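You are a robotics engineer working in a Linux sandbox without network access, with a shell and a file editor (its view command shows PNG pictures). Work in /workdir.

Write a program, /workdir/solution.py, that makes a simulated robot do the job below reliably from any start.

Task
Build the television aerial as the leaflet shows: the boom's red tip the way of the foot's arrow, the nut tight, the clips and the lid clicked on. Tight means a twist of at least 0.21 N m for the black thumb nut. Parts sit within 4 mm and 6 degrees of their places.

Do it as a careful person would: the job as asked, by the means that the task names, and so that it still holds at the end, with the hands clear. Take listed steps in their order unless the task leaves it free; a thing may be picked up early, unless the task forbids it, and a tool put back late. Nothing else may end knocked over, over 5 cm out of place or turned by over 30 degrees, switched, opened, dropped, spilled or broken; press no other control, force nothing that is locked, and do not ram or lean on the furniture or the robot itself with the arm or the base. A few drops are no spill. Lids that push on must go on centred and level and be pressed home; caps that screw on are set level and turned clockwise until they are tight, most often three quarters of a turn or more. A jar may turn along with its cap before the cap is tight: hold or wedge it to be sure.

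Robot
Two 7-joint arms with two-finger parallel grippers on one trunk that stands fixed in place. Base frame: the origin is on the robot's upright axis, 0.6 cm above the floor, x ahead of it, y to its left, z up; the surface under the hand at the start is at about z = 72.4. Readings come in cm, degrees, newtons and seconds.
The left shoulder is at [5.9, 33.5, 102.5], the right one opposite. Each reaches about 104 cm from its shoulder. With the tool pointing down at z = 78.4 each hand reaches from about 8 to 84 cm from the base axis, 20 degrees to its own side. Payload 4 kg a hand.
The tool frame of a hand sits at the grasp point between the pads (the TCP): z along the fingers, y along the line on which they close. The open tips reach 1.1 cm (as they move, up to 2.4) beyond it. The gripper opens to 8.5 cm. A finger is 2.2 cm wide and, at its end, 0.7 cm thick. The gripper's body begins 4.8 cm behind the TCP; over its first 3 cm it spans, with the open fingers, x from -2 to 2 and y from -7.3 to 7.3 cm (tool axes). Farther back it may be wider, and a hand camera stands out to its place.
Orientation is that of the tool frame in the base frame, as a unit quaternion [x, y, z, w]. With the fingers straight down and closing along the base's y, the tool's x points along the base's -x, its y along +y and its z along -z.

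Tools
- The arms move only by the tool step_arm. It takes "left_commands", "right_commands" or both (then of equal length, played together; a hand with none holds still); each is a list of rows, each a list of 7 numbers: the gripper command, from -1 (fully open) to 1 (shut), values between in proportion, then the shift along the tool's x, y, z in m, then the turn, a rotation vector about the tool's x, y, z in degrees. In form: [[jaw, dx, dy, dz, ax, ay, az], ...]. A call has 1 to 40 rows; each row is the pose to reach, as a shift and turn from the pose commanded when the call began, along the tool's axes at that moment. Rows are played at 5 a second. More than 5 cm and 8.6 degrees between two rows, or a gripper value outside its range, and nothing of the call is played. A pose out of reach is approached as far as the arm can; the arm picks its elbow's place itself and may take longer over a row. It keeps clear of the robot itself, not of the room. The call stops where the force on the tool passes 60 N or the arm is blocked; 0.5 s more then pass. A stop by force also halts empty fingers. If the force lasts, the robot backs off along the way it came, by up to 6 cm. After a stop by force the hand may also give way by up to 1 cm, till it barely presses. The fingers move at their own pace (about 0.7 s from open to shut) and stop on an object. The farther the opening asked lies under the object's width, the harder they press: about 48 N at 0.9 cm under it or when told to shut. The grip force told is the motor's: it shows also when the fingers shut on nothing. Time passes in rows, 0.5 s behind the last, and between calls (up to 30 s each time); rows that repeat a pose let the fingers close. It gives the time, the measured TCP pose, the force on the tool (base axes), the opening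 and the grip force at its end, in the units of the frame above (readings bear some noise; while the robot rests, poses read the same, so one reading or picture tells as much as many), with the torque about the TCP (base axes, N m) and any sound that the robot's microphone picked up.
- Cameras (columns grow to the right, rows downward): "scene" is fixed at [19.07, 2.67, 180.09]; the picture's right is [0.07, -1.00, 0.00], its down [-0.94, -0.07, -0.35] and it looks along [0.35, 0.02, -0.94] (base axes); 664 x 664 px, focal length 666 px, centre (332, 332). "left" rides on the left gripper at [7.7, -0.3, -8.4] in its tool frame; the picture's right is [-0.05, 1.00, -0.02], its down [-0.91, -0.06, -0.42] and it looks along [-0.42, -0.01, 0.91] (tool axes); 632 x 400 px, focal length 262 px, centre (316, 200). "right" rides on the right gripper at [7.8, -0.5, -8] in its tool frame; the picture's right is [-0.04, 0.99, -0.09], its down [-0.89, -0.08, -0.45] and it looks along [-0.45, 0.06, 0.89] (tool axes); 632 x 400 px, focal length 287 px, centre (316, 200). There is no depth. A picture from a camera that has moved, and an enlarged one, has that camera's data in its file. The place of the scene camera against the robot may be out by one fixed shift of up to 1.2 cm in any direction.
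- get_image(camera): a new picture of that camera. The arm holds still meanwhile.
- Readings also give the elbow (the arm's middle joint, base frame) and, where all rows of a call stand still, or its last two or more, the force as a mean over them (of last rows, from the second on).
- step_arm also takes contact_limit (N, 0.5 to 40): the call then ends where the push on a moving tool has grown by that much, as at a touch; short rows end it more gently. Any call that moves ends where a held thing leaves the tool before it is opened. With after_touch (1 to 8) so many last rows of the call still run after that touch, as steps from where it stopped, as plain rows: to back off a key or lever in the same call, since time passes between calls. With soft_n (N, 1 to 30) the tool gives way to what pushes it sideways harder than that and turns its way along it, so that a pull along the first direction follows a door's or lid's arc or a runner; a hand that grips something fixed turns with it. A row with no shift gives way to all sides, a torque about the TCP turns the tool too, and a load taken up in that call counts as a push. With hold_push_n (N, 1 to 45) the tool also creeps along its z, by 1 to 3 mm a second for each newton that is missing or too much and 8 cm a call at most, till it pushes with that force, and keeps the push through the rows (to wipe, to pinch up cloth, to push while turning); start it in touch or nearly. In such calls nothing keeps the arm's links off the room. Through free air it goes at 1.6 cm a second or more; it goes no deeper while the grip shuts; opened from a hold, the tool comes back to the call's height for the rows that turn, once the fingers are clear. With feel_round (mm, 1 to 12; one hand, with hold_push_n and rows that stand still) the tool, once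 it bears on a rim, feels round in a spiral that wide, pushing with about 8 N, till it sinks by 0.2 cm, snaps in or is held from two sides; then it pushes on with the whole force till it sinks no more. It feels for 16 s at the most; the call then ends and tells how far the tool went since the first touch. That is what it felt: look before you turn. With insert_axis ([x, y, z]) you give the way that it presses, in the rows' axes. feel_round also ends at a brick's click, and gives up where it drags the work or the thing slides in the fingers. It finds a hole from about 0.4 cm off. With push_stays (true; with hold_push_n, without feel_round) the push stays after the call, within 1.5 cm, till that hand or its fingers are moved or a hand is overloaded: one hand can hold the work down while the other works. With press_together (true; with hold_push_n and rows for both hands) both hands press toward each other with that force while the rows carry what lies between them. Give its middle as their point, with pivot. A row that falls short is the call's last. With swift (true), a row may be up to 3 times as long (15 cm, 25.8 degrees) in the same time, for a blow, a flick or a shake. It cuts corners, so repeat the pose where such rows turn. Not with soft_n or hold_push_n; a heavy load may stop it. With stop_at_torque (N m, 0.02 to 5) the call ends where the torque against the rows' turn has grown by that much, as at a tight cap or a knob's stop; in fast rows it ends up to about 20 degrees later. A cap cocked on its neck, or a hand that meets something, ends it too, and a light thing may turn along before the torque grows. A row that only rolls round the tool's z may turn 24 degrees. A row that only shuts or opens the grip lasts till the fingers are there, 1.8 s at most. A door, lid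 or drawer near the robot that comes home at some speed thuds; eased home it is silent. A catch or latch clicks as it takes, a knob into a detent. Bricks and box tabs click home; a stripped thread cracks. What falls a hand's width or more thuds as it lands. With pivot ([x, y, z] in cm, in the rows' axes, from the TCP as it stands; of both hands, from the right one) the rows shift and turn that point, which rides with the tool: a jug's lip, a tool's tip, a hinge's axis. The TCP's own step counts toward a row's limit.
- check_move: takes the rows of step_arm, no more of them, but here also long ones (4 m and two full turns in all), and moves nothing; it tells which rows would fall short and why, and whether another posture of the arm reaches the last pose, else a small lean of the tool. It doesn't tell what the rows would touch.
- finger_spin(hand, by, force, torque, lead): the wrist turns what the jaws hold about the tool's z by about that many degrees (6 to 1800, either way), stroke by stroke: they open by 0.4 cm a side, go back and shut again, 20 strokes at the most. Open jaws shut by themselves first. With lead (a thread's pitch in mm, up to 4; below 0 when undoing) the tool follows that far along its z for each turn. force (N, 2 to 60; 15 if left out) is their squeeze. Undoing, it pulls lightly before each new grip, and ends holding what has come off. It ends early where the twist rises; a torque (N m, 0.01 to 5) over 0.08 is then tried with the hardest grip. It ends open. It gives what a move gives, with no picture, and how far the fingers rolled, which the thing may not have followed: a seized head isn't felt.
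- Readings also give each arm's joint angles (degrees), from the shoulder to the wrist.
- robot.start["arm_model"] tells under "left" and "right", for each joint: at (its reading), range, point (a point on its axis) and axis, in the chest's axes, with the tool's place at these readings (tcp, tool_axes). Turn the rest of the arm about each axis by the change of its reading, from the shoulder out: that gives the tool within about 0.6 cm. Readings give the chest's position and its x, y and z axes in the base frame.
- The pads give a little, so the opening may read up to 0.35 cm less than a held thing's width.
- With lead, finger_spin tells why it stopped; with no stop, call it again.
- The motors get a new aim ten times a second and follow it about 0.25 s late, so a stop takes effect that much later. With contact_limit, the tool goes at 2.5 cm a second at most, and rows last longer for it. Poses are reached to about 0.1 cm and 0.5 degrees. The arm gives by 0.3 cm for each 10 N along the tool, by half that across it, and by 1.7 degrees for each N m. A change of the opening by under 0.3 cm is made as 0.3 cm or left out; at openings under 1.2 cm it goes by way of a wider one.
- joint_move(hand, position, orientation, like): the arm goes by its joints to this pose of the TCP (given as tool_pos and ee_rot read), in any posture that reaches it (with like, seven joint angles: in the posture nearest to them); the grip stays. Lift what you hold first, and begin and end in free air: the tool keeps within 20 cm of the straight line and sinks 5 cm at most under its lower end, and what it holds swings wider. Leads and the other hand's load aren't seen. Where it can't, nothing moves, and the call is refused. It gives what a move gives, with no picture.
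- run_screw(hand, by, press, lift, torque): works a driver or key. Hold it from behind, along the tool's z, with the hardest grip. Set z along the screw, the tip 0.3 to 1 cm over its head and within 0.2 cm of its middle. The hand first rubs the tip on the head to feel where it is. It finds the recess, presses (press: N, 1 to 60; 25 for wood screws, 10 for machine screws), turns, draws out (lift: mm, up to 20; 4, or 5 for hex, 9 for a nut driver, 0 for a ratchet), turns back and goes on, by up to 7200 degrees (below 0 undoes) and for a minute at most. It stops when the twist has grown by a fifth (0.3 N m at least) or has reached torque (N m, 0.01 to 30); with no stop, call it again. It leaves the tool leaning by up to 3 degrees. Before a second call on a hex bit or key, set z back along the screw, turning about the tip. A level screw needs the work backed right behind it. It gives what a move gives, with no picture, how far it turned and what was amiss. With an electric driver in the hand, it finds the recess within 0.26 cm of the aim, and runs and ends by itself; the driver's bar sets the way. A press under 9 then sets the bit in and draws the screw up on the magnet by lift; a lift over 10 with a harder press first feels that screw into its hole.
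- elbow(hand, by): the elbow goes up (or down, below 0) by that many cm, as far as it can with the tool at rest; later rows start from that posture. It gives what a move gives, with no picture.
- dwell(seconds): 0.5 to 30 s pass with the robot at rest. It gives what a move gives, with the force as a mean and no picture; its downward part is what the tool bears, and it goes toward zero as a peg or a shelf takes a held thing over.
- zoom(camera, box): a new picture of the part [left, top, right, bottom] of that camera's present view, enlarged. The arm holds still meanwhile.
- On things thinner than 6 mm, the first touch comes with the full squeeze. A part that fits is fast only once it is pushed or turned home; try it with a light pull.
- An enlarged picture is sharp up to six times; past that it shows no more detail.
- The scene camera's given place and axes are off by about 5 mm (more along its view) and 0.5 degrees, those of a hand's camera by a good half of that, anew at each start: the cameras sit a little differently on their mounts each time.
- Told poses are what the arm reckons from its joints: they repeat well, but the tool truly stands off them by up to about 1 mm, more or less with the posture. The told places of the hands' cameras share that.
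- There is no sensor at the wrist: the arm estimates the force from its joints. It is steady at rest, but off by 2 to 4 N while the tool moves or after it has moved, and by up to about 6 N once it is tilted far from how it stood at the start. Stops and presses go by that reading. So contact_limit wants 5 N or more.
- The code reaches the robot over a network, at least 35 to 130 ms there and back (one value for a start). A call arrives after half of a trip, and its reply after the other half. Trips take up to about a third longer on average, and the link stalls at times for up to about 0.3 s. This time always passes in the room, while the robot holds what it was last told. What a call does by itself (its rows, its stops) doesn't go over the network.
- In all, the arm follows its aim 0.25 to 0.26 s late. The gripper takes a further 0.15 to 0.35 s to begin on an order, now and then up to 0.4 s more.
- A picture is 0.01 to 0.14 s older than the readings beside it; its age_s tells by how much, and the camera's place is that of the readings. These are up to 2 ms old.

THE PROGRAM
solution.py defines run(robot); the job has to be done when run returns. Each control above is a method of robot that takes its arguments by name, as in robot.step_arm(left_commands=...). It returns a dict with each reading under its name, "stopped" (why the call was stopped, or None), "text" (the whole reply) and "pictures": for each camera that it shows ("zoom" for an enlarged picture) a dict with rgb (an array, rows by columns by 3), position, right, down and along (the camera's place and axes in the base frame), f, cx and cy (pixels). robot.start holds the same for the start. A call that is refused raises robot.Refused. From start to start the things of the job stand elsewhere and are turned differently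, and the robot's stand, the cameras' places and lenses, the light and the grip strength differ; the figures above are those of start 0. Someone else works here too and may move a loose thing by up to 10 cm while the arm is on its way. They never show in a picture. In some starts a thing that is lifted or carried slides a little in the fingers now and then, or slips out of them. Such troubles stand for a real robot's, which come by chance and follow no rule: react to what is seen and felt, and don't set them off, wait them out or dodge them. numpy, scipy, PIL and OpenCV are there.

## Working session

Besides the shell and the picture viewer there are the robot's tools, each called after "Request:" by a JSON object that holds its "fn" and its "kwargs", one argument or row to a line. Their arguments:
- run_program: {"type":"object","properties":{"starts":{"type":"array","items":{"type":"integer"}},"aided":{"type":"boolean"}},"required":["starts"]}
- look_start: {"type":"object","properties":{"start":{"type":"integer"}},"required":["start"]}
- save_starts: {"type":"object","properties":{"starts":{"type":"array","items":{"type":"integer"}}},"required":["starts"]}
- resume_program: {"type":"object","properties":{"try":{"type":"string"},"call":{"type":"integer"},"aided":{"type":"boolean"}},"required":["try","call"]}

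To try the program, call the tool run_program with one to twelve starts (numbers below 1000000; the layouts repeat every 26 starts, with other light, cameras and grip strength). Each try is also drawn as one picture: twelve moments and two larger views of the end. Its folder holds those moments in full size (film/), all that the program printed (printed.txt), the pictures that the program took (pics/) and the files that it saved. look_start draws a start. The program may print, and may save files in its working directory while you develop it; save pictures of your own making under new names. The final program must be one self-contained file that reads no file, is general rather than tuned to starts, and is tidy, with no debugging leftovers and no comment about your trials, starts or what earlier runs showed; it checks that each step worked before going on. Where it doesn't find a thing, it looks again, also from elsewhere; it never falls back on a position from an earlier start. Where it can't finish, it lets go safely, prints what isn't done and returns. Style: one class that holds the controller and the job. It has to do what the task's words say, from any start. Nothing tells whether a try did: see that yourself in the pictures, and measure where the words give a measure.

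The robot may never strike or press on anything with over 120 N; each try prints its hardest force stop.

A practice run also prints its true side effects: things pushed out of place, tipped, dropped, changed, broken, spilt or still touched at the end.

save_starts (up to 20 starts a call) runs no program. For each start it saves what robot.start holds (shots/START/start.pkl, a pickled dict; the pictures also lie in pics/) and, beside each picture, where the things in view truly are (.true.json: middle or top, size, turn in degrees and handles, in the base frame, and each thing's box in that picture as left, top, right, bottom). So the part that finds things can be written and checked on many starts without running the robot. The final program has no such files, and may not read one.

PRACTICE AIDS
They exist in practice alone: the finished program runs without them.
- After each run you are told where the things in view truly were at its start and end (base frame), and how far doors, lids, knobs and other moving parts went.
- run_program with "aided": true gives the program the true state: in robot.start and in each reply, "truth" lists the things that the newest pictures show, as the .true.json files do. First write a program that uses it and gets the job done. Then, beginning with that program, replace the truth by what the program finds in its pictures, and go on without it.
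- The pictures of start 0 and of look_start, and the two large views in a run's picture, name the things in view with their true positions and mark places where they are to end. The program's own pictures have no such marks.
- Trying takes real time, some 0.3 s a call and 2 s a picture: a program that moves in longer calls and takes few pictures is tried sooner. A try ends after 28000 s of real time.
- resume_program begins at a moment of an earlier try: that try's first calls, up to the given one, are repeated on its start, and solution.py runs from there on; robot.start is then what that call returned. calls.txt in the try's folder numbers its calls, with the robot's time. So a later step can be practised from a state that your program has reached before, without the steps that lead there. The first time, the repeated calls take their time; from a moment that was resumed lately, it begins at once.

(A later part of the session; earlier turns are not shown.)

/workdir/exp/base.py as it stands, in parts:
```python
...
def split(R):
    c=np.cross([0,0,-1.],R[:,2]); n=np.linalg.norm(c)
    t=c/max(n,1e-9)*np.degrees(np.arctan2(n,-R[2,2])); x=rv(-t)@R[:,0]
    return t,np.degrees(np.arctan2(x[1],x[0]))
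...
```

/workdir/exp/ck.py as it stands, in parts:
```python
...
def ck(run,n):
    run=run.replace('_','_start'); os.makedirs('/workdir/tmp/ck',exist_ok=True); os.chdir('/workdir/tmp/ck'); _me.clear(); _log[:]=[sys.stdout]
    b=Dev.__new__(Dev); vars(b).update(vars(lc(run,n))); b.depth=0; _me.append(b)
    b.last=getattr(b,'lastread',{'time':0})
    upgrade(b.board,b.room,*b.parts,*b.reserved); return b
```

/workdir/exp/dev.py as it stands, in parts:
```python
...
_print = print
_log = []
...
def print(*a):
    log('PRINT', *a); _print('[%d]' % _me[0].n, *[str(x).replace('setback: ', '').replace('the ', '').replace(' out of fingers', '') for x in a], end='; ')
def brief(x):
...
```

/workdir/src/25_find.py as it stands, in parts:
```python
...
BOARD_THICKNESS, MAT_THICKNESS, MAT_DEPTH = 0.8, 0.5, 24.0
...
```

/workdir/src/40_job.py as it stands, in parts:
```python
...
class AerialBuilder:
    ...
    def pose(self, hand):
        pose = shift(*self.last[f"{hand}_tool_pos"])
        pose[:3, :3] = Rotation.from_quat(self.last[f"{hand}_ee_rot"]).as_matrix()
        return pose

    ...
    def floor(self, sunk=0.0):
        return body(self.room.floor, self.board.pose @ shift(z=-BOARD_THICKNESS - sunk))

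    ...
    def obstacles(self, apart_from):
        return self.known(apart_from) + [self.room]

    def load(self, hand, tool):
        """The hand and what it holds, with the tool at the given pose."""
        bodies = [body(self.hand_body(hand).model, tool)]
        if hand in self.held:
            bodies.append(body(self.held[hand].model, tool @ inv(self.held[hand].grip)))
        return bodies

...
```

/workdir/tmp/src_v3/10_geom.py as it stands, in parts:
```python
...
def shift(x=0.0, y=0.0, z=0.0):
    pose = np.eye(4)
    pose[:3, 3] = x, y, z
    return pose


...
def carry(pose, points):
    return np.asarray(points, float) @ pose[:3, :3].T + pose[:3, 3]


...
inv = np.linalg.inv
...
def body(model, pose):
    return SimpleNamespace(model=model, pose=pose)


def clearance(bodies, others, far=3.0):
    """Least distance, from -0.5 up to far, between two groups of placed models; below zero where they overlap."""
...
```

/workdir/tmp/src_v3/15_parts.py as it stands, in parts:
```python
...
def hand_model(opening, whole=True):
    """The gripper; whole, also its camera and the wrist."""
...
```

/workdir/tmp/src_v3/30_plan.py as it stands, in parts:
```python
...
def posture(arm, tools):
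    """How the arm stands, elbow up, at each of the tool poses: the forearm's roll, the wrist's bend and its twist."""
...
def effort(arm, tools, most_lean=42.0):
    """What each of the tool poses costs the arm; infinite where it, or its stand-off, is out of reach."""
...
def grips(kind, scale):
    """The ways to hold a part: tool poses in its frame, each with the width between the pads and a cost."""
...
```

```bash
cd /workdir && cat src/25_find.py; cat exp/ck.py exp/dev.py lg.sh mk.sh
```

```text
# ---------------------------------------------------------------- finding things in wide pictures

RED, ORANGE, YELLOW, BLUE = (1, -1.8, 0.8), (1, -1, 0), (0.3, 0.7, -1), (-0.3, -0.7, 1)
GREEN, LIGHT, DARK, GREY = (-0.5, 1, -0.5), (0.4, 0.3, 0.3), (-0.4, -0.3, -0.3), None
HUE = np.float32([[1, -1, 0], [0, 1, -1], [0.12, 0.12, 0.12]]).T
BOARD_THICKNESS, MAT_THICKNESS, MAT_DEPTH = 0.8, 0.5, 24.0
UPRIGHT = turn()

# The turns (about x, y) with which a part can come to rest other than upright.
TUMBLES = {"foot": [], "boom": [(90, 0), (180, 0), (-90, 0)], "nut": [(0, 90), (0, 180)],
           "dipole": [(0, 55), (0, 90), (0, 180)], "lid": [(0, 90), (90, 0), (0, 180)],
           "balun": [(0, 124), (130, 0), (0, 180)], **dict.fromkeys(ROD_LENGTH, [(0, 90), (0, 180)])}

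# The patch that gives a part away: its colour, its least width, its reach, and its place on the part.
PATCHES = {"foot": (RED, 1.0, 2.2, (5.2, 0, 1.2)), "boom": (RED, 0.6, 1.8, (20.0, 0, 1.1)),
           "yellow": (YELLOW, 1.0, 2.6, (0, 0, 1.9)), "orange": (ORANGE, 1.0, 2.6, (0, 0, 1.9)),
           "blue": (BLUE, 1.0, 2.6, (0, 0, 1.9)), "dipole": (LIGHT, 2.0, 4.0, (0, 0, 2.5)),
           "lid": (GREY, 2.0, 4.0, (0, 0, 0.75)), "reflector": (GREY, 0.9, 2.4, (0, 0, 1.9)),
           "nut": (GREY, 1.4, 2.2, (0, 0, 1.1)), "balun": (GREEN, 0.3, 4.0, (0, 0, 0.2))}


def on_level(view, pixels, z):
    """Where the rays of the pixels meet the height z."""
    rays = np.c_[(pixels - view.centre) / view.f, np.ones(len(pixels))] @ view.camera[:3, :3].T
    return view.eye + rays * (z - view.eye[2]) / np.minimum(rays[:, 2:], -0.05)


def disc(width):
    return cv2.getStructuringElement(cv2.MORPH_ELLIPSE, (int(width) | 1,) * 2)


def find_board(views, level):
    """The green board: the pose of its top's middle (y along its length), its half sizes, its hue in each camera."""
    step, greens = 0.25, {}
    grid = np.stack(np.meshgrid(np.arange(30, 100, step), np.arange(-70, 75, step), level), -1)[:, :, 0]
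    votes, strips = np.zeros(grid.shape[:2]), grid.reshape(20, -1, 3)
    for hand in {view.hand for view in views}:
        own = [view for view in views if view.hand == hand]
        seen = np.reshape([in_sight(view, strip) for view in own for strip in strips], (-1, *votes.shape))
        hues = np.array([cv2.medianBlur(tone_at(view, grid), 3) @ HUE[:, :2] for view in own])
        greenness = np.minimum(-hues[seen][:, 0], hues[seen][:, 1])
        greens[hand] = np.median(hues[seen][greenness > np.percentile(greenness, 70)], 0)
        votes += (np.where(np.linalg.norm(hues - greens[hand], axis=3) < 0.1, 1.1, -1) * seen).sum(0)
    green = cv2.morphologyEx((votes > 0).astype(np.uint8), cv2.MORPH_OPEN, disc(5))
    labels, _ = ndimage.label(cv2.morphologyEx(green, cv2.MORPH_CLOSE, disc(15)))
    points = grid[labels == 1 + np.bincount(labels.ravel(), minlength=2)[1:].argmax()]
    spans = {yaw: np.percentile(carry(turn(z=-yaw), points), (0.2, 99.8), axis=0) for yaw in np.arange(-30, 30, 0.25)}
    yaw = min(spans, key=lambda yaw: np.ptp(spans[yaw], axis=0)[:2].prod())
    return SimpleNamespace(pose=turn(z=yaw) @ shift(*spans[yaw].mean(0)), hues=greens,
                           half=np.ptp(spans[yaw], axis=0)[:2] / 2 + 0.1)


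def find_border(views, board, side, beyond, colour):
    """At which of the distances beyond one end of the board the table's look changes most toward the colour."""
    grid = np.stack(np.meshgrid(np.arange(-30, -2, 0.5), side * (board.half[1] + beyond), -1.0), -1)[:, :, 0]
    points = carry(board.pose, grid)
    change = sum(ndimage.gaussian_filter1d(tone_at(view, points) @ np.float32(colour), 3, axis=0, order=1)
                 * in_sight(view, points.reshape(-1, 3)).reshape(grid.shape[:2]) for view in views)
    return side * (board.half[1] + np.median(beyond[change.argmax(0)]))


def find_room(views, board):
    """What the hands keep out of: the wall on the right, the leaflet behind, the valves past the mat's left end."""
    wall = find_border(views, board, -1, np.arange(9, 25, 0.2), DARK)
    mat = find_border(views, board, 1, np.arange(0.5, 9, 0.1), ORANGE)
    leaflet, leaflet_size, _ = box((0, 10), 29, (0, 29))
    solids = [box(100, (wall - 20, wall), (-5, 100)),
              (shift(board.half[0] + 2, 0, -1.3) @ turn(y=17) @ leaflet, leaflet_size, False),
              box(10.2, (mat, 90), (-5, 0.5)), box((-10.2, -6), (mat + 0.3, 90), (-5, 7.3)),
              box((-6, 0), (mat + 1.3, 90), (-5, 7.3)), box((0, 5), (mat + 1.3, 90), (-5, 10.6)),
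              box((5, 10.2), (mat + 0.3, 90), (-5, 10.6)), box((-11, 50), (mat + 12, 90), (-5, 13))]
    return body(make_model(solids, pitch=2.0), board.pose)


def ground_level(board, point):
    """The board's top over the board, the mat's elsewhere."""
    inside = (np.abs(carry(inv(board.pose), point)[:2]) < board.half).all()
    return board.pose[2, 3] - (0.0 if inside else BOARD_THICKNESS)


def in_work_area(board, point):
    x, y, _ = carry(inv(board.pose), point)
    return -MAT_DEPTH - board.half[0] < x < board.half[0] + 8 and -14 - board.half[1] < y < board.half[1] + 6


def coarse(view, level):
    """The view at a millimetre a pixel, with a map of its edges for each of twelve directions."""
    if view.coarse is None:
        factor = min(1.0, (view.eye[2] - level) / view.f / 0.1)
        tone = cv2.resize(view.tone, None, fx=factor, fy=factor, interpolation=cv2.INTER_AREA)
        down, right = np.gradient(TONE_STEP * tone, axis=(0, 1))
        slopes = [np.linalg.norm(np.float32(np.cos(a)) * down - np.float32(np.sin(a)) * right, axis=2)
                  for a in np.arange(12) * np.pi / 12]
        edges = [np.maximum(slopes[k] - 1.5 * slopes[k - 6] - 0.003, 0) for k in range(12)]
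        edges = [cv2.dilate(np.rint(255 * edge / (edge + 0.025)).astype(np.uint8), disc(3)) for edge in edges]
        edges = [cv2.GaussianBlur(edge, (0, 0), 1.0) for edge in edges]
        view.coarse = SimpleNamespace(**{**vars(view), "tone": tone, "edges": np.array(edges), "f": view.f * factor,
                                         "centre": (view.centre + 0.5) * factor - 0.5})
    return view.coarse


def patches(view, kind, level):
    """Spots that have the colour and size of the part's patch, as (strength, pixel)."""
    colour, least, reach, _ = PATCHES[kind]
    per_cm = view.f / (view.eye[2] - level) / 2
    tone = cv2.medianBlur((view.tone // 100).astype(np.uint8), int(3.6 * least * per_cm) | 1)
    tone = tone[::2, ::2] * TONE_STEP * 100
    around = np.array([tone - np.roll(tone, np.rint(reach * per_cm * np.r_[np.cos(a), np.sin(a)]).astype(int), (0, 1))
                       for a in np.arange(16) * np.pi / 8])
    contrast = np.linalg.norm(around @ HUE, axis=3) if colour is GREY else around @ np.float32(colour)
    relief = np.sort(contrast, axis=0)[2:6].mean(0)
    if colour is GREY:
        relief *= np.clip(1.5 - np.linalg.norm(tone @ HUE[:, :2], axis=2) / 0.2, 0, 1) * (around.mean((0, 3)) < 0.3)
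    relief = cv2.GaussianBlur(np.maximum(relief, 0), (0, 0), reach * per_cm / 4)
    peaks = np.argwhere((relief == ndimage.maximum_filter(relief, int(2 * per_cm))) & (relief > 0.015))
    return [(relief[row, column], 2 * np.array([[column, row]])) for row, column in peaks]


def edge_match(view, model, pose, moves):
    """How well the model's outline lies on a coarse view's edges after each of the small moves."""
    points, tangents, _ = outline(model, pose, view)
    way = np.rint(heading((project(view, points + 0.1 * tangents) - project(view, points)).T) / 15).astype(int) % 12
    at = project(view, points @ moves[:, :3, :3].swapaxes(1, 2) + moves[:, None, :3, 3])
    at = np.clip(np.rint(at).astype(int), 0, np.array(view.tone.shape[1::-1]) - 1)
    return view.edges[way, at[..., 1], at[..., 0]].sum(1) / 255 / (len(way) + 0.1 * len(model.points))


def guesses(view, kind, scale, pixel, board, tumbled, height):
    """The likeliest poses of a part whose patch is at the pixel, as (match, pose)."""
    model, anchor = part_model(kind, scale), np.multiply(PATCHES[kind][3], scale)
    level = ground_level(board, on_level(view, pixel, board.pose[2, 3] + 1 + height)[0]) + height
    step = min(10.0, np.degrees(0.35 / np.linalg.norm(model.points - anchor, axis=1).max()))
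    nudges = np.array([shift(x, y) for x, y in itertools.product(np.linspace(-1, 1, 11), repeat=2)])
    found = []
    for rest, period in resting_ways(kind, tumbled):
        spot = on_level(view, pixel, level + carry(rest, anchor)[2] - carry(rest, model.points)[:, 2].min())[0]
        poses = [shift(*spot) @ turn(z=yaw) @ rest @ shift(*-anchor) for yaw in np.arange(0, period, step)]
        matches = np.array([edge_match(view, model, pose, nudges) for pose in poses])
        best = matches.max(1)
        found += [(best[peak], nudges[matches[peak].argmax()] @ poses[peak])
                  for peak in np.flatnonzero(best == ndimage.maximum_filter1d(best, int(60 / step), mode="wrap"))]
    return sorted(found, key=lambda guess: -guess[0])


def resting_ways(kind, tumbled):
    """The ways in which a part may lie, each with the turn after which it looks the same again."""
    period = {"foot": 360, "boom": 360, "nut": 1}.get(kind, 180)
    turns = [(0, 0)] + TUMBLES[kind] * (tumbled or kind in ROD_LENGTH)
    return [(turn(x, y), period if (x + y) % 180 == 0 else 360) for x, y in turns]


def propped(views, model, pose, anchor, eye):
    """Of the poses that look alike from the eye, but lie higher or slant, the one that suits the coarse views best."""
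    centre, reach = carry(pose, anchor), np.linalg.norm(model.points - anchor, axis=1).max()
    ray = unit(eye - centre)
    hinge = unit(np.cross(pose[:3, (model.high - model.low).argmax()], ray))
    ways = np.array(list(itertools.product(range(-2, 12), range(-round(reach), round(reach) + 1)))) * 0.4
    moves = np.array([shift(*centre + rise * ray) @ turn(*hinge * np.degrees(slant / reach)) @ shift(*-centre)
                      for rise, slant in ways])
    match = sum(edge_match(view, model, pose, moves) for view in views)
    return moves[(match - 0.02 * np.abs(ways).sum(1)).argmax()] @ pose


def has_colour(views, kind, point, board):
    """Whether the point has the colour of this kind of rod's clip; the board shows each camera's colour cast."""
    hues = [tone_at(view, point[None, None])[0, 0] @ HUE[:, :2] - board.hues[view.hand]
            for view in views if in_sight(view, point[None])[0]]
    if kind not in ROD_LENGTH or not hues:
        return kind not in ROD_LENGTH
    red, yellow = np.median(hues, 0)
    if red + yellow > 0.45:
        return kind == ("orange" if red - 0.1 * yellow > 0.48 else "yellow")
    return kind == ("blue" if red + yellow < -0.22 else "reflector")


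def leads(views, kind, scale, board, known=(), near=None, tumbled=False, height=0.0):
    """Rough sightings of a part as (guesses, view): the clear ones first, then the best of the rest."""
    level, spots = board.pose[2, 3] + height, []
    for view in views:
        small = coarse(view, level)
        for strength, pixel in patches(small, kind, level):
            ray = np.vstack([on_level(small, pixel, level + z) for z in np.arange(-1, 8.5, 0.25)])
            spot = ray[8]
            if in_work_area(board, spot) and in_sight(view, spot[None])[0] and depth_in(known, ray) < 0.4:
                away = 0 if near is None else np.linalg.norm(spot - near)
                spots.append((strength / (1 + away / 10), spot, small, pixel))
    tried, faint = [], []
    for _, spot, small, pixel in sorted(spots, key=lambda spot: -spot[0]):
        if len(tried) < 40 and sum(np.linalg.norm(spot - other) < 2 for other in tried) < 3:
            tried.append(spot)
            likely = guesses(small, kind, scale, pixel, board, tumbled, height)
            if likely[0][0] > 0.6:
                yield likely, small
            else:
                faint.append((likely, small))
    yield from sorted(faint, key=lambda lead: -lead[0][0][0])[:5]


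def tilt_doubt(kind, angle):
    """The foot and the boom lie flat; the small parts may be propped up on something."""
    return (0.3, 0.3, 2) if kind in ("foot", "boom") else (angle, angle, 2)


def close_fit(views, kind, scale, pose):
    """The fit to close views. A poor one is sought further off, and lid and nut may lie the other way up."""
    anchor, pairs = np.multiply(PATCHES[kind][3], scale), [(part_model(kind, scale), view) for view in views]
    fits = [fit(pairs, pose, 0.25, tilt_doubt(kind, 3), pairs[0][0].middle)]
    rolls = [180] if kind in ("lid", "nut") else []
    if fits[0].score < 0.65:
        rolls += [0, 90, -90] if kind in ROD_LENGTH else [0]
    for roll in rolls:
        rolled = fits[0].pose @ shift(*anchor) @ turn(y=roll) @ shift(*-anchor)
        fits.append(fit(pairs, rolled, 0.7, tilt_doubt(kind, 10), pairs[0][0].middle))
        fits[-1].score -= 0.05
    return max(fits, key=lambda found: (found.score - 0.5) * found.count)


def measure_foot(views, level):
    """Finds the foot when neither the kit's size nor the board's height is known: its pose and scale, or None."""
    everywhere = SimpleNamespace(pose=shift(z=level), half=np.array([200.0, 200.0]))
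    best, best_score = None, 0.6
    for likely, small in leads(views, "foot", 1.0, everywhere):
        own = [view for view in views if view.hand == small.hand]
        first = fit([(part_model("foot", 1.0), view) for view in own if view.eye is small.eye], likely[0][1], 0.4,
                    (0.1, 0.1, 2), ray=2.5 * unit(likely[0][1][:3, 3] - small.eye)).pose
        for scale in (0.92, 0.96, 1.0, 1.04, 1.08):
            found = fit([(part_model("foot", scale), view) for view in own],
                        placed(first, small.eye + scale * (first[:3, 3] - small.eye)), 0.15, (0.1, 0.1, 1),
                        ray=0.8 * unit(first[:3, 3] - small.eye), stretch=0.02)
            if found.score > best_score:
                best, best_score = SimpleNamespace(pose=found.pose, scale=scale * found.growth), found.score
        if best_score > 0.75:
            break
    return best


def search(views, kind, scale, board, known=(), mirages=(), near=None, tumbled=False, height=0.0):
    """The best fit of a part to the views that is neither a known part nor a mirage, or None.

    near is where it was last, and height how far above the table it may lie. A part that has tumbled
    may lie on any face, and also on the foot or the boom.
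    """
    model, anchor = part_model(kind, scale), np.multiply(PATCHES[kind][3], scale)
    best, best_merit, taken = None, 1.08, [*known, *mirages]
    others = [part for part in known if not (tumbled and part.kind in ("foot", "boom"))]
    for likely, small in leads(views, kind, scale, board, others, near, tumbled, height):
        own = [view for view in views if view.hand == small.hand]
        for match, pose in likely[:4]:
            if match < 0.8 * likely[0][0]:
                break
            if tumbled:
                pose = propped([view.coarse for view in own], model, pose, anchor, small.eye)
            found = fit([(model, view) for view in own], pose, 0.25, tilt_doubt(kind, 6), anchor,
                        0.8 * unit(carry(pose, anchor) - small.eye))
            spot = carry(found.pose, anchor)
            if (match + found.score > best_merit and has_colour(own, kind, spot, board)
                    and depth_in(taken, spot) < 0.1 and clearance([body(model, found.pose)], taken) > -0.45):
                best, best_merit = found, match + found.score
        if best_merit > 1.3:
            break
    return best


"""a Dev object from a checkpoint: ck('018_11',154, hand poses from log)"""
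from rl import *
exec(compile(open('/workdir/exp/dev.py').read(),'dev','exec'))
def ck(run,n):
    run=run.replace('_','_start'); os.makedirs('/workdir/tmp/ck',exist_ok=True); os.chdir('/workdir/tmp/ck'); _me.clear(); _log[:]=[sys.stdout]
    b=Dev.__new__(Dev); vars(b).update(vars(lc(run,n))); b.depth=0; _me.append(b)
    b.last=getattr(b,'lastread',{'time':0})
    upgrade(b.board,b.room,*b.parts,*b.reserved); return b


# ======================================================================== DEV ONLY
import pickle, time, traceback, os, sys
np.set_printoptions(precision=2, suppress=True, linewidth=170)
KIND = {'aerial foot': 'foot', 'aerial boom': 'boom', 'green balun board': 'balun', 'black thumb nut': 'nut',
        'long reflector rod': 'reflector', 'folded dipole loop': 'dipole', 'grey dipole lid': 'lid',
        'blue director rod': 'blue', 'yellow director rod': 'yellow', 'orange director rod': 'orange'}
RESUME = None
STOP_AFTER = 99
_print = print
_log = []
_me = []
def log(*a):
    if not _log: _log.append(open('log.txt', 'w'))
    b = _me[0]
    _print('%4d %6.1f' % (b.n, b.last['time']), ' ' * b.depth + ' '.join(str(x) for x in a), file=_log[0], flush=True)
def print(*a):
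    log('PRINT', *a); _print('[%d]' % _me[0].n, *[str(x).replace('setback: ', '').replace('the ', '').replace(' out of fingers', '') for x in a], end='; ')
def brief(x):
    if isinstance(x, np.ndarray) and x.shape == (4, 4):
        if x[2, 2] < -0.2:
            y, l = yaw_and_lean(x); return 'T(%.2f %.2f %.2f y%.0f l%.0f,%.0f)' % (*x[:3, 3], y, *l)
        return 'P(%.2f %.2f %.2f y%.1f t%.1f)' % (*x[:3, 3], wrap(heading(x[:3, 1]) - 90), tilt(x))
    if isinstance(x, Step): return '%s@%g' % (x.kind, x.seat[0])
    if isinstance(x, SimpleNamespace): return (getattr(x, 'kind', '') + brief(x.pose)) if hasattr(x, 'pose') else 'view'
    if isinstance(x, (list, tuple)): return '[' + ' '.join(brief(y) for y in x[:4]) + ('..' if len(x) > 4 else '') + ']'
    if isinstance(x, (float, np.floating)): return '%.2f' % x
    if callable(x): return 'f'
    return str(x)
_fit = fit
_fits = []
def fit(pairs, pose, *a, **k):
    r = _fit(pairs, pose, *a, **k); _fits.append((pairs, pose, a, k, r)); del _fits[:-6]; return r
def slim(v):
    d = {k: x for k, x in vars(v).items() if k not in ('tone', 'coarse')}; return d
class Spy:
    def __init__(s, robot): s.r = robot; s.start = robot.start; s.Refused = robot.Refused
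    def __getattr__(s, name):
        def f(**k):
            try: r = getattr(s.r, name)(**k)
            except s.Refused as e: log('REFUSED', name, e); raise
            _me[0].note(name, k, r); return r
        return f
class Dev(AerialBuilder):
    def __init__(s, robot):
        s.n = 0; s.depth = 0; s.nv = 0; s.truth = robot.start.get('truth'); _me.append(s); s.t0 = time.time()
        super().__init__(Spy(robot))
    def call(s, name, **k):
        s.n += 1
        return super().call(name, **k)
    def note(s, name, k, r):
        s.last.update(r)
        if r.get('truth'): s.truth = r['truth']
        if name not in ('get_image', 'zoom'):
            for h in SIDE_OF:
                if k.get('hand') == h or h + '_commands' in k or name == 'dwell' and h == getattr(s, 'lasthand', None):
                    s.lasthand = h; l = s.last
                    extra = [x for x in r['text'].split('\n') if not x.startswith(('left', 'right', 'chest', 'time', 'stopped', 'stops so'))]
                    log('.', name[:5], h[0], len(k.get(h + '_commands', [])), {a: b for a, b in k.items() if 'comm' not in a and a != 'hand' and name != 'joint_move'} or '',
                        brief(s.pose(h)), 'F', l[h + '_contact_force'], 'Tz', l[h + '_torque'][2], 'w', l[h + '_width'], 'g', l[h + '_grasp_force'],
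                        'J', [round(j) for j in l[h + '_joint angles']], 'tw%.0f' % posture(s.arms[h], s.pose(h)).twist,
                        'E', [round(j) for j in l[h + '_elbow']], 'STOP ' + r['stopped'].replace('stopped in ', '').replace('the force on the tool changed by as much as was asked', 'touch').split('; the commanded')[0] if r['stopped'] else '', extra or '')
        return r
    def view(s, hand, picture):
        v = super().view(hand, picture); s.nv += 1; v.id = s.n; v.tool = s.pose(hand); v.truth = s.truth; v.width = s.width(hand)
        os.makedirs('v', exist_ok=True)
        pickle.dump({**slim(v), 'png': cv2.imencode('.png', np.rint(picture['rgb']).astype('u1'))[1]}, open('v/%d.pkl' % s.n, 'wb'))
        return v
    def err(s, thing):
        if not s.truth: return ''
        m = thing.model; c = carry(thing.pose, (m.points.min(0) + m.points.max(0)) / 2)
        T = [t for t in s.truth if KIND.get(t['name']) == thing.kind]
        if not T: return 'no truth'
        t = min(T, key=lambda t: np.linalg.norm(t['centre'] - c))
        return 'ERR %s yaw %.1f/%s tilt %.1f/%s z %s' % (c - t['centre'], wrap(heading(thing.pose[:3, 1]) - 90), t['yaw'], tilt(thing.pose), t['tilt'], t['foot_top_z'])
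    def keep(s, tag, k=1):
        os.makedirs('f', exist_ok=True)
        F = [([(m, v.id, v.screens) for m, v in p], pose, a, kw, r) for p, pose, a, kw, r in _fits[-k:]]
        pickle.dump(F, open('f/%d_%s.pkl' % (s.n, tag), 'wb'))
        return ' '.join('sc %.2f n%d mv %s %.1f' % (r.score, r.count, r.pose[:3, 3] - pose[:3, 3], np.linalg.norm(turn_of(inv(pose) @ r.pose))) for _, pose, _, _, r in F)
    def refit(s, thing, views, *a, **k):
        r = super().refit(thing, views, *a, **k); log('refit', brief(thing), r, s.keep(thing.kind), s.err(thing)); return r
    def inspect(s, hand, part):
        global close_fit
        inner = close_fit
        def logged(*a):
            _fits.clear(); r = inner(*a); t = SimpleNamespace(kind=part.kind, model=part.model, pose=r.pose)
            log('refit', brief(t), 'sc %.2f' % r.score, s.err(t), s.keep('close', len(_fits))); return r
        close_fit = logged
        try: return super().inspect(hand, part)
        finally: close_fit = inner
    def refit_held(s, hand, *a):
        t = s.held[hand]
        try: return super().refit_held(hand, *a)
        finally: log('refit_held', brief(t), s.keep('held', 2), s.err(t))
    def refit_aerial(s, *a, **k):
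        try: return super().refit_aerial(*a, **k)
        finally: log('refit_aerial', s.keep('aerial'), [s.err(t) for t in s.built()][:2][-1:])
    def find(s, part, views, **k):
        t = time.process_time(); r = super().find(part, views, **k)
        log('find', part.kind, [v.id for v in views], k, *([brief(part), s.err(part)] if r else ['NONE']), 'cpu %.0f' % (time.process_time() - t)); return r
    def checkpoint(s, tag):
        os.makedirs('c', exist_ok=True); s.lastread = {k: v for k, v in s.last.items() if k != 'pictures'}
        pickle.dump({k: v for k, v in vars(s).items() if k not in ('robot', 'last', 'depth', 't0')}, open('c/%d.pkl' % s.n, 'wb')); log('CHECKPOINT', tag)
    def persist(s, action, *a):
        s.stage = getattr(s, 'stage', -1) + 1
        if s.stage < s.skip: return True
        if s.stage > STOP_AFTER: raise SystemExit
        s.checkpoint(s.stage); return super().persist(action, *a)
    skip = 0
def traced(name):
    inner = getattr(Dev, name)
    def f(s, *a, **k):
        log('>', name, *map(brief, a)); s.depth += 1; t = time.process_time()
        try: r = inner(s, *a, **k)
        except Exception as e:
            if not hasattr(e, 'seen'):
                e.seen = 1; log('RAISE', e); s.checkpoint('err')
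                if not isinstance(e, RuntimeError): log(traceback.format_exc()); _print('BUG', repr(e))
            raise
        finally: s.depth -= 1
        if r is not None and name not in ('survey',): log('<', name, brief(r), 'cpu %.1f' % (time.process_time() - t))
        return r
    setattr(Dev, name, f)
for _n in vars(AerialBuilder):
    if _n not in ('__init__ call pose width push play follow jaws floor hand_body obstacles load lifted view zoom sharp_view add of_kind missing '
                  'refit refit_held refit_aerial room_for building_room seat_effort seat_for meetings seat_of persist close_views forget '
                  'joints over_boom back_off lift park built part known lose swing route find move_aerial meeting_for sits top_of feel aim').split() and callable(getattr(AerialBuilder, _n)) and not _n.startswith('__'):
        traced(_n)
def run(robot):
    b = Dev(robot)
    if RESUME:
        vars(b).update(pickle.load(open(RESUME, 'rb'))); b.skip = b.stage; b.stage = -1
        b.truth = robot.start.get('truth')
    try: b.build()
    except SystemExit: pass
    except Exception: log(traceback.format_exc()); _print(traceback.format_exc()[-250:])
    b.checkpoint('end')
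    _print('end: stage', getattr(b, 'stage', -1), 'calls', b.n, 't', b.last['time'], 'cpu %.0f' % time.process_time(), 'MB', __import__('resource').getrusage(0).ru_maxrss // 1024)
#!/bin/bash
# lg.sh RUN_S from to [width] : log lines in a call range, compact (J=1 keeps the joints)
r=${1/_start/_}; r=${r/_/_start}
awk -v a=$2 -v b=$3 '$1>=a && $1<=b' /workdir/runs/$r/log.txt | grep -v "plan_\|> aim\|< aim\|> feel\|> travel\|CHECKP\|look_at\|uncover\|overlook\|[<>] take \|pick_up\|> bring\|> lower_into\|PRINT\|> free_hands\|> let_go" | sed -E 's/ +/ /g; s/, /,/g; s/step_ //; s/ cpu 0\.[0-9]//; s/\x27//g; s/^ ?([0-9]+) [0-9.]+/\1/; s/ Tz [-0-9.]+//; s/contact_limit: //; s/ \((left|right) hand\)//' | ( [ -n "$J" ] && cat || sed -E 's/ J \[.*E \[[^]]*\]//' ) | cut -c1-${4:-190}
#!/bin/bash
# mk.sh            -> final solution
# mk.sh dev [more] -> with the dev appendix (and further files)
cd /workdir
cat src/*.py > solution.py
if [ "$1" = dev ]; then shift; cat exp/dev.py "$@" >> solution.py; fi
python3 -m py_compile solution.py && wc -l solution.py
```

```bash
cd /workdir && sed -i "s/'joints over_boom/'past_others joints over_boom/" exp/dev.py && cat > exp/why.py <<'E'
from ck import *
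import collections
def why(run,n,kind):
    b=ck(run,n); _log[:]=[open('/dev/null','w')]
    for part in b.parts:
        if part.kind!=kind or part.built: continue
        _print(run,n,brief(part),'board',brief(b.board.pose),b.board.half,'in board',carry(inv(b.board.pose),part.pose[:3,3]),'low',carry(part.pose,part.model.points)[:,2].min())
        ways=grips(kind,b.scale)
        for hand,arm in b.arms.items():
            T=part.pose@ways.poses
            st=posture(arm,T)
            _print(hand,'arm',arm.upper,arm.fore,arm.wrist,arm.shoulder,'min reach',st.reach.min())
            for lean in (42,62,80):
                e=effort(arm,T,lean); idx=np.flatnonzero(e<np.inf); c=collections.Counter()
                for i in idx:
                    grip,opening=ways.poses[i],ways.widths[i]+0.9; pose=part.pose
                    sunk = b.board.pose[2, 3] - carry(pose, part.model.points)[:, 2].min()
                    ground = [b.floor(np.clip(sunk - BOARD_THICKNESS, 0, MAT_THICKNESS)),
                      body(b.board.model, b.board.pose @ shift(z=-np.clip(sunk, 0, 0.3) * (sunk < 0.4)))]
                    hands = [body(hand_model(round(opening, 1)), pose @ grip @ shift(z=-back)) for back in (0, 1.5, 4)]
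                    r=[]
                    if clearance(hands[:1],ground[:1],.15)<.15: r.append('floor')
                    if clearance(hands[:1],ground[1:],.15)<.15: r.append('board')
                    if clearance(hands[:1],[body(part.model,pose)],.1)<.1: r.append('self')
                    for o in b.obstacles(part):
                        if clearance(hands,[o],1.0)<.1: r.append(getattr(o,'kind','room'))
                    c[tuple(r)]+=1
                _print('  lean',lean,len(idx),dict(c))
if __name__=='__main__':
    for a in sys.argv[1:]:
        r,n,k=a.split(':'); why(r,int(n),k)
E
cd exp && OMP_NUM_THREADS=1 python3 why.py 023_25:614:orange 023_42:581:orange 023_41:226:reflector
```

```text
Traceback (most recent call last):
  File "/workdir/exp/why.py", line 31, in <module>
    r,n,k=a.split(':'); why(r,int(n),k)
                        ~~~^^^^^^^^^^^^
  File "/workdir/exp/why.py", line 4, in why
    b=ck(run,n); _log[:]=[open('/dev/null','w')]
                 ^^^^
NameError: name '_log' is not defined. Did you mean: 'log'?
```

```bash
cd /workdir/exp && sed -i 's/^from ck import \*/from ck import *\nfrom ck import _log, _print/' why.py && OMP_NUM_THREADS=1 python3 why.py 023_25:614:orange 023_42:581:orange 023_41:226:reflector
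```

```text
023_25 614 orangeP(85.59 -21.60 73.63 y-89.2 t88.9) board P(69.28 6.50 73.51 y-1.2 t0.0) [14.39 39.55] in board [ 16.92 -27.74   0.12] low 72.76132855118607
left arm 42.079533499833985 31.44283756658939 30.950008077545395 [  5.91  33.52 102.48] min reach 66.0728276960729
  lean 42 0 {}
  lean 62 58 {('floor', 'board'): 58}
  lean 80 85 {('floor', 'board', 'room'): 7, ('floor', 'board'): 78}
right arm 42.07962588595102 31.441392171222706 30.950008077545395 [  5.92 -33.54 102.48] min reach 53.69359766957591
  lean 42 330 {('floor', 'board', 'room'): 37, ('floor', 'board'): 115, ('board', 'room'): 15, ('board',): 64, ('floor', 'self', 'room'): 53, ('floor', 'room'): 46}
  lean 62 902 {('floor', 'board'): 330, ('floor', 'board', 'room'): 205, ('board', 'room'): 15, ('board',): 68, ('floor', 'board', 'self', 'room'): 115, ('floor', 'self', 'room'): 102, ('floor', 'room'): 67}
  lean 80 1298 {('floor', 'board', 'room'): 417, ('floor', 'board'): 398, ('floor', 'board', 'blue'): 18, ('board', 'room'): 15, ('board',): 68, ('floor', 'board', 'self', 'room'): 213, ('floor', 'self', 'room'): 102, ('floor', 'room'): 67}
023_42 581 orangeT(79.31 -43.62 76.65 y-128 l3,12) board P(69.21 -0.22 74.68 y-3.0 t0.0) [14.68 40.11] in board [ 12.36 -42.81   1.97] low 73.68881674132163
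left arm 42.07558683394395 31.44256572340782 30.950006462035144 [  6.05  33.54 102.49] min reach 78.28741490919985
  lean 42 0 {}
  lean 62 0 {}
  lean 80 0 {}
right arm 42.08937770679024 31.449512548860536 30.950025848132395 [  5.58 -33.36 102.49] min reach 43.589137394873426
  lean 42 584 {('room',): 8, ('floor', 'self', 'room'): 30, ('floor', 'room'): 34, ('floor', 'self'): 127, ('floor', 'board', 'self'): 22, ('floor', 'board', 'room'): 60, ('floor', 'board'): 195, ('board',): 82, ('floor',): 24, ('board', 'room'): 2}
  lean 62 1121 {('room',): 12, ('floor', 'room'): 112, ('floor', 'self', 'room'): 70, ('floor', 'self'): 158, ('floor', 'board', 'self'): 137, ('floor', 'board', 'self', 'room'): 6, ('floor', 'board', 'room'): 145, ('floor', 'board'): 373, ('board',): 82, ('floor',): 24, ('board', 'room'): 2}
  lean 80 1377 {('room',): 12, ('floor', 'room'): 198, ('floor', 'self', 'room'): 92, ('floor', 'board', 'self', 'room'): 10, ('floor', 'self'): 158, ('floor', 'board', 'self'): 137, ('floor', 'board', 'room'): 263, ('floor', 'board'): 399, ('board',): 82, ('floor',): 24, ('board', 'room'): 2}
023_41 226 reflectorP(57.95 55.61 74.52 y-70.3 t86.7) board P(61.97 12.27 74.60 y4.0 t0.0) [14.6  39.23] in board [-0.98 43.51 -0.08] low 73.77572915412635
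left arm 42.08147175427513 31.44541230651416 30.94999999999999 [  5.87  33.53 102.47] min reach 22.37529485282197
  lean 42 2652 {('floor', 'self'): 13, ('self',): 2, ('floor', 'self', 'room'): 73, ('room',): 76, ('floor', 'room'): 830, ('floor', 'board', 'room'): 664, ('floor', 'board', 'self', 'room'): 24, ('board', 'room'): 44, ('board',): 43, ('floor', 'board'): 742, ('floor', 'board', 'self'): 9, ('floor',): 132}
  lean 62 4681 {('floor', 'self'): 13, ('self',): 2, ('floor', 'self', 'room'): 190, ('room',): 76, ('floor', 'room'): 1340, ('floor', 'board', 'room'): 1048, ('floor', 'board', 'self', 'room'): 40, ('board', 'room'): 44, ('board',): 43, ('floor', 'board'): 1670, ('floor', 'board', 'self'): 41, ('floor',): 132, ('floor', 'board', 'balun'): 42}
  lean 80 6665 {('floor', 'self'): 13, ('self',): 2, ('floor', 'self', 'room'): 344, ('room',): 76, ('floor', 'room'): 1856, ('floor', 'board', 'room'): 1283, ('floor', 'board', 'self', 'room'): 119, ('board', 'room'): 44, ('board',): 43, ('floor', 'board'): 2102, ('floor', 'board', 'self'): 100, ('floor', 'board', 'balun'): 272, ('floor', 'board', 'boom', 'balun'): 6, ('floor', 'board', 'boom'): 48, ('floor', 'board', 'lid', 'balun'): 158, ('floor',): 132, ('floor', 'board', 'self', 'balun'): 31, ('floor', 'board', 'lid'): 25, ('floor', 'board', 'self', 'lid', 'balun'): 6, ('floor', 'board', 'balun', 'room'): 2, ('floor', 'board', 'lid', 'room'): 3}
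right arm 42.08444646921369 31.445118040364104 30.95000646203589 [  5.72 -33.46 102.47] min reach 65.14985227315503
  lean 42 0 {}
  lean 62 75 {('floor', 'board'): 75}
  lean 80 135 {('floor', 'board'): 120, ('floor', 'board', 'balun'): 12, ('floor', 'board', 'lid', 'balun'): 3}
```

```bash
cd /workdir && ls shots | tr '\n' ' '; ls runs | tr '\n' ' '; ls runs/023_start25; python3 - <<'E'
import json,glob
f=sorted(glob.glob('/workdir/shots/0/pics/*scene*.true.json'))[0]
T=json.load(open(f))
for t in (T if isinstance(T,list) else T.get('things',T)): print({k:v for k,v in t.items() if k!='box'})
E
./lg.sh 023_41 210 222 220
```

```text
0 1 10 11 12 2 3 4 5 52 53 54 55 56 57 58 59 6 60 61 62 63 64 7 78 79 8 80 81 82 83 84 9 002_start0 003_start0 004_start11 005_start11 006_start11 007_start11 008_start11 009_start11 010_start11 011_start11 012_start11 013_start0 013_start1 013_start11 013_start12 013_start2 013_start26 013_start3 013_start34 013_start4 013_start6 013_start8 013_start9 014_start1 014_start2 014_start4 014_start6 015_start0 015_start1 015_start4 015_start9 016_start0 016_start1 016_start4 017_start0 018_start0 018_start1 018_start11 018_start12 018_start2 018_start3 018_start4 018_start5 018_start6 018_start7 018_start8 018_start9 020_start0 020_start10 020_start11 020_start12 020_start2 020_start3 020_start4 020_start7 020_start8 021_start53 021_start55 021_start57 021_start58 021_start59 021_start60 021_start61 021_start62 022_start13 022_start14 022_start15 022_start16 022_start17 022_start18 022_start19 022_start20 022_start21 023_start22 023_start23 023_start24 023_start25 023_start39 023_start40 023_start41 023_start42 023_start43 c
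calls.txt
f
film
film.png
log.txt
pics
printed.txt
solution.py
v
{'name': 'aerial foot', 'centre': [69.3, 11.4, 77.3], 'size': [17.3, 11.2, 8.2], 'yaw': 166.0, 'tilt': 0, 'foot_top_z': [73.2, 81.4]}
{'name': 'aerial boom', 'centre': [50.9, 8.5, 74.2], 'size': [41.3, 1.7, 2.0], 'yaw': 90.0, 'tilt': 0, 'foot_top_z': [73.2, 75.1]}
{'name': 'green balun board', 'centre': [56.1, 34.4, 74.0], 'size': [3.3, 3.9, 1.6], 'yaw': -158.0, 'tilt': 0, 'foot_top_z': [73.2, 74.8]}
{'name': 'black thumb nut', 'centre': [59.9, -6.9, 74.1], 'size': [2.8, 2.8, 1.8], 'yaw': 111.0, 'tilt': 0, 'foot_top_z': [73.2, 75.0]}
{'name': 'long reflector rod', 'centre': [64.1, 48.0, 74.0], 'size': [1.6, 24.4, 3.1], 'yaw': -89.0, 'tilt': 90, 'foot_top_z': [73.2, 74.8]}
{'name': 'folded dipole loop', 'centre': [55.8, -18.6, 74.9], 'size': [4.1, 21.3, 3.4], 'yaw': -104.0, 'tilt': 0, 'foot_top_z': [73.2, 76.6]}
{'name': 'grey dipole lid', 'centre': [56.5, 20.9, 73.9], 'size': [4.7, 5.3, 1.4], 'yaw': -98.0, 'tilt': 0, 'foot_top_z': [73.2, 74.6]}
{'name': 'blue director rod', 'centre': [61.7, 37.9, 74.7], 'size': [1.6, 14.2, 3.1], 'yaw': -87.0, 'tilt': 0, 'foot_top_z': [73.2, 76.2]}
{'name': 'blue director rod', 'centre': [70.5, -33.5, 73.4], 'size': [1.6, 14.2, 3.1], 'yaw': -100.0, 'tilt': 88, 'foot_top_z': [71.9, 74.9]}
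{'name': 'yellow director rod', 'centre': [71.5, -14.3, 74.0], 'size': [1.6, 12.7, 3.1], 'yaw': -11.0, 'tilt': 90, 'foot_top_z': [73.2, 74.8]}
{'name': 'yellow director rod', 'centre': [52.0, -27.3, 74.7], 'size': [1.6, 12.7, 3.1], 'yaw': -80.0, 'tilt': 0, 'foot_top_z': [73.2, 76.2]}
{'name': 'orange director rod', 'centre': [34.8, -10.3, 73.2], 'size': [1.6, 11.2, 3.1], 'yaw': 138.0, 'tilt': 90, 'foot_top_z': [72.4, 74.0]}
{'name': 'orange director rod', 'centre': [59.0, -33.9, 73.2], 'size': [1.6, 11.2, 3.1], 'yaw': -82.0, 'tilt': 90, 'foot_top_z': [72.4, 74.0]}
{'name': 'green work board', 'centre': [61.7, 8.7, 72.8], 'size': [79.5, 29.1, 0.8], 'yaw': -90.0, 'tilt': 0, 'foot_top_z': [72.4, 73.2]}
210 . l 2 T(36.29 -9.10 89.87 y4 l0,0) F [-1.0,-1.1,1.0] w 8.5 g 0.0 
212 refit_aerial sc 0.85 n550 mv [ 0.01 -0.02 0.01] 0.1 []
212 > past_others boomP(35.40 2.92 78.99 y94.1 t0.3) [view view]
212 < past_others [view view]
212 refit boomP(35.40 2.92 79.00 y94.1 t0.3) True sc 0.88 n248 mv [-0. -0. 0.01] 0.0 
212 > past_others dipoleP(36.25 -9.06 79.38 y94.1 t0.3) [view view]
212 < past_others [view view]
212 refit dipoleP(36.29 -9.10 79.52 y94.3 t0.5) True sc 0.75 n508 mv [ 0.04 -0.04 0.14] 0.8 
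212 > install reflector@-18.5
212 > place_foot
212 > fetch reflector P(36.63 -14.39 79.36 y94.1 t0.3)
213 . joint l 0 T(53.97 50.58 83.83 y11 l-5,5) F [-0.1,0.8,0.7] w 8.5 g 0.1 
213 > inspect left reflectorP(58.55 54.47 74.59 y-78.7 t77.5)
215 > past_others reflectorP(58.55 54.47 74.59 y-78.7 t77.5) [view view]
215 < past_others [view view]
215 refit reflectorP(58.45 54.43 74.44 y-77.2 t74.4) sc 0.81 sc 0.81 n244 mv [-0.09 -0.04 -0.15] 4.4
215 > close_on left reflectorP(58.45 54.43 74.44 y-77.2 t74.4) 19203 2.21
216 . l 2 T(54.00 50.53 83.86 y11 l-5,5) F [-0.3,0.5,0.5] w 2.2 g 0.1 
217 . l 17 {6.0} T(53.55 51.06 77.51 y13 l-6,1) F [0.2,0.9,1.9] w 2.2 g 0.1 
218 . l 2 T(53.61 51.03 77.65 y13 l-6,1) F [-0.8,0.6,4.5] w 0.0 g 35.3 
219 . l 2 T(53.55 51.10 77.56 y13 l-6,1) F [-1.4,2.0,1.4] w 2.2 g 0.0 
219 RAISE the fingers missed the reflector
219 > recover
219 > withdraw
220 . l 5 T(54.14 50.98 82.62 y13 l-6,1) F [-1.7,1.4,1.1] w 2.2 g 0.0 
220 > install reflector@-18.5
220 > place_foot
220 > fetch reflector P(36.63 -14.39 79.36 y94.1 t0.3)
221 . joint l 0 T(52.82 49.29 83.93 y11 l3,12) F [-0.4,0.1,1.9] w 2.2 g 0.0 
221 > inspect left reflectorP(58.45 54.43 74.44 y-77.2 t74.4)
222 . l 2 T(52.82 49.29 83.93 y11 l3,12) F [-0.5,0.5,2.1] w 8.53 g 0.0 
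```

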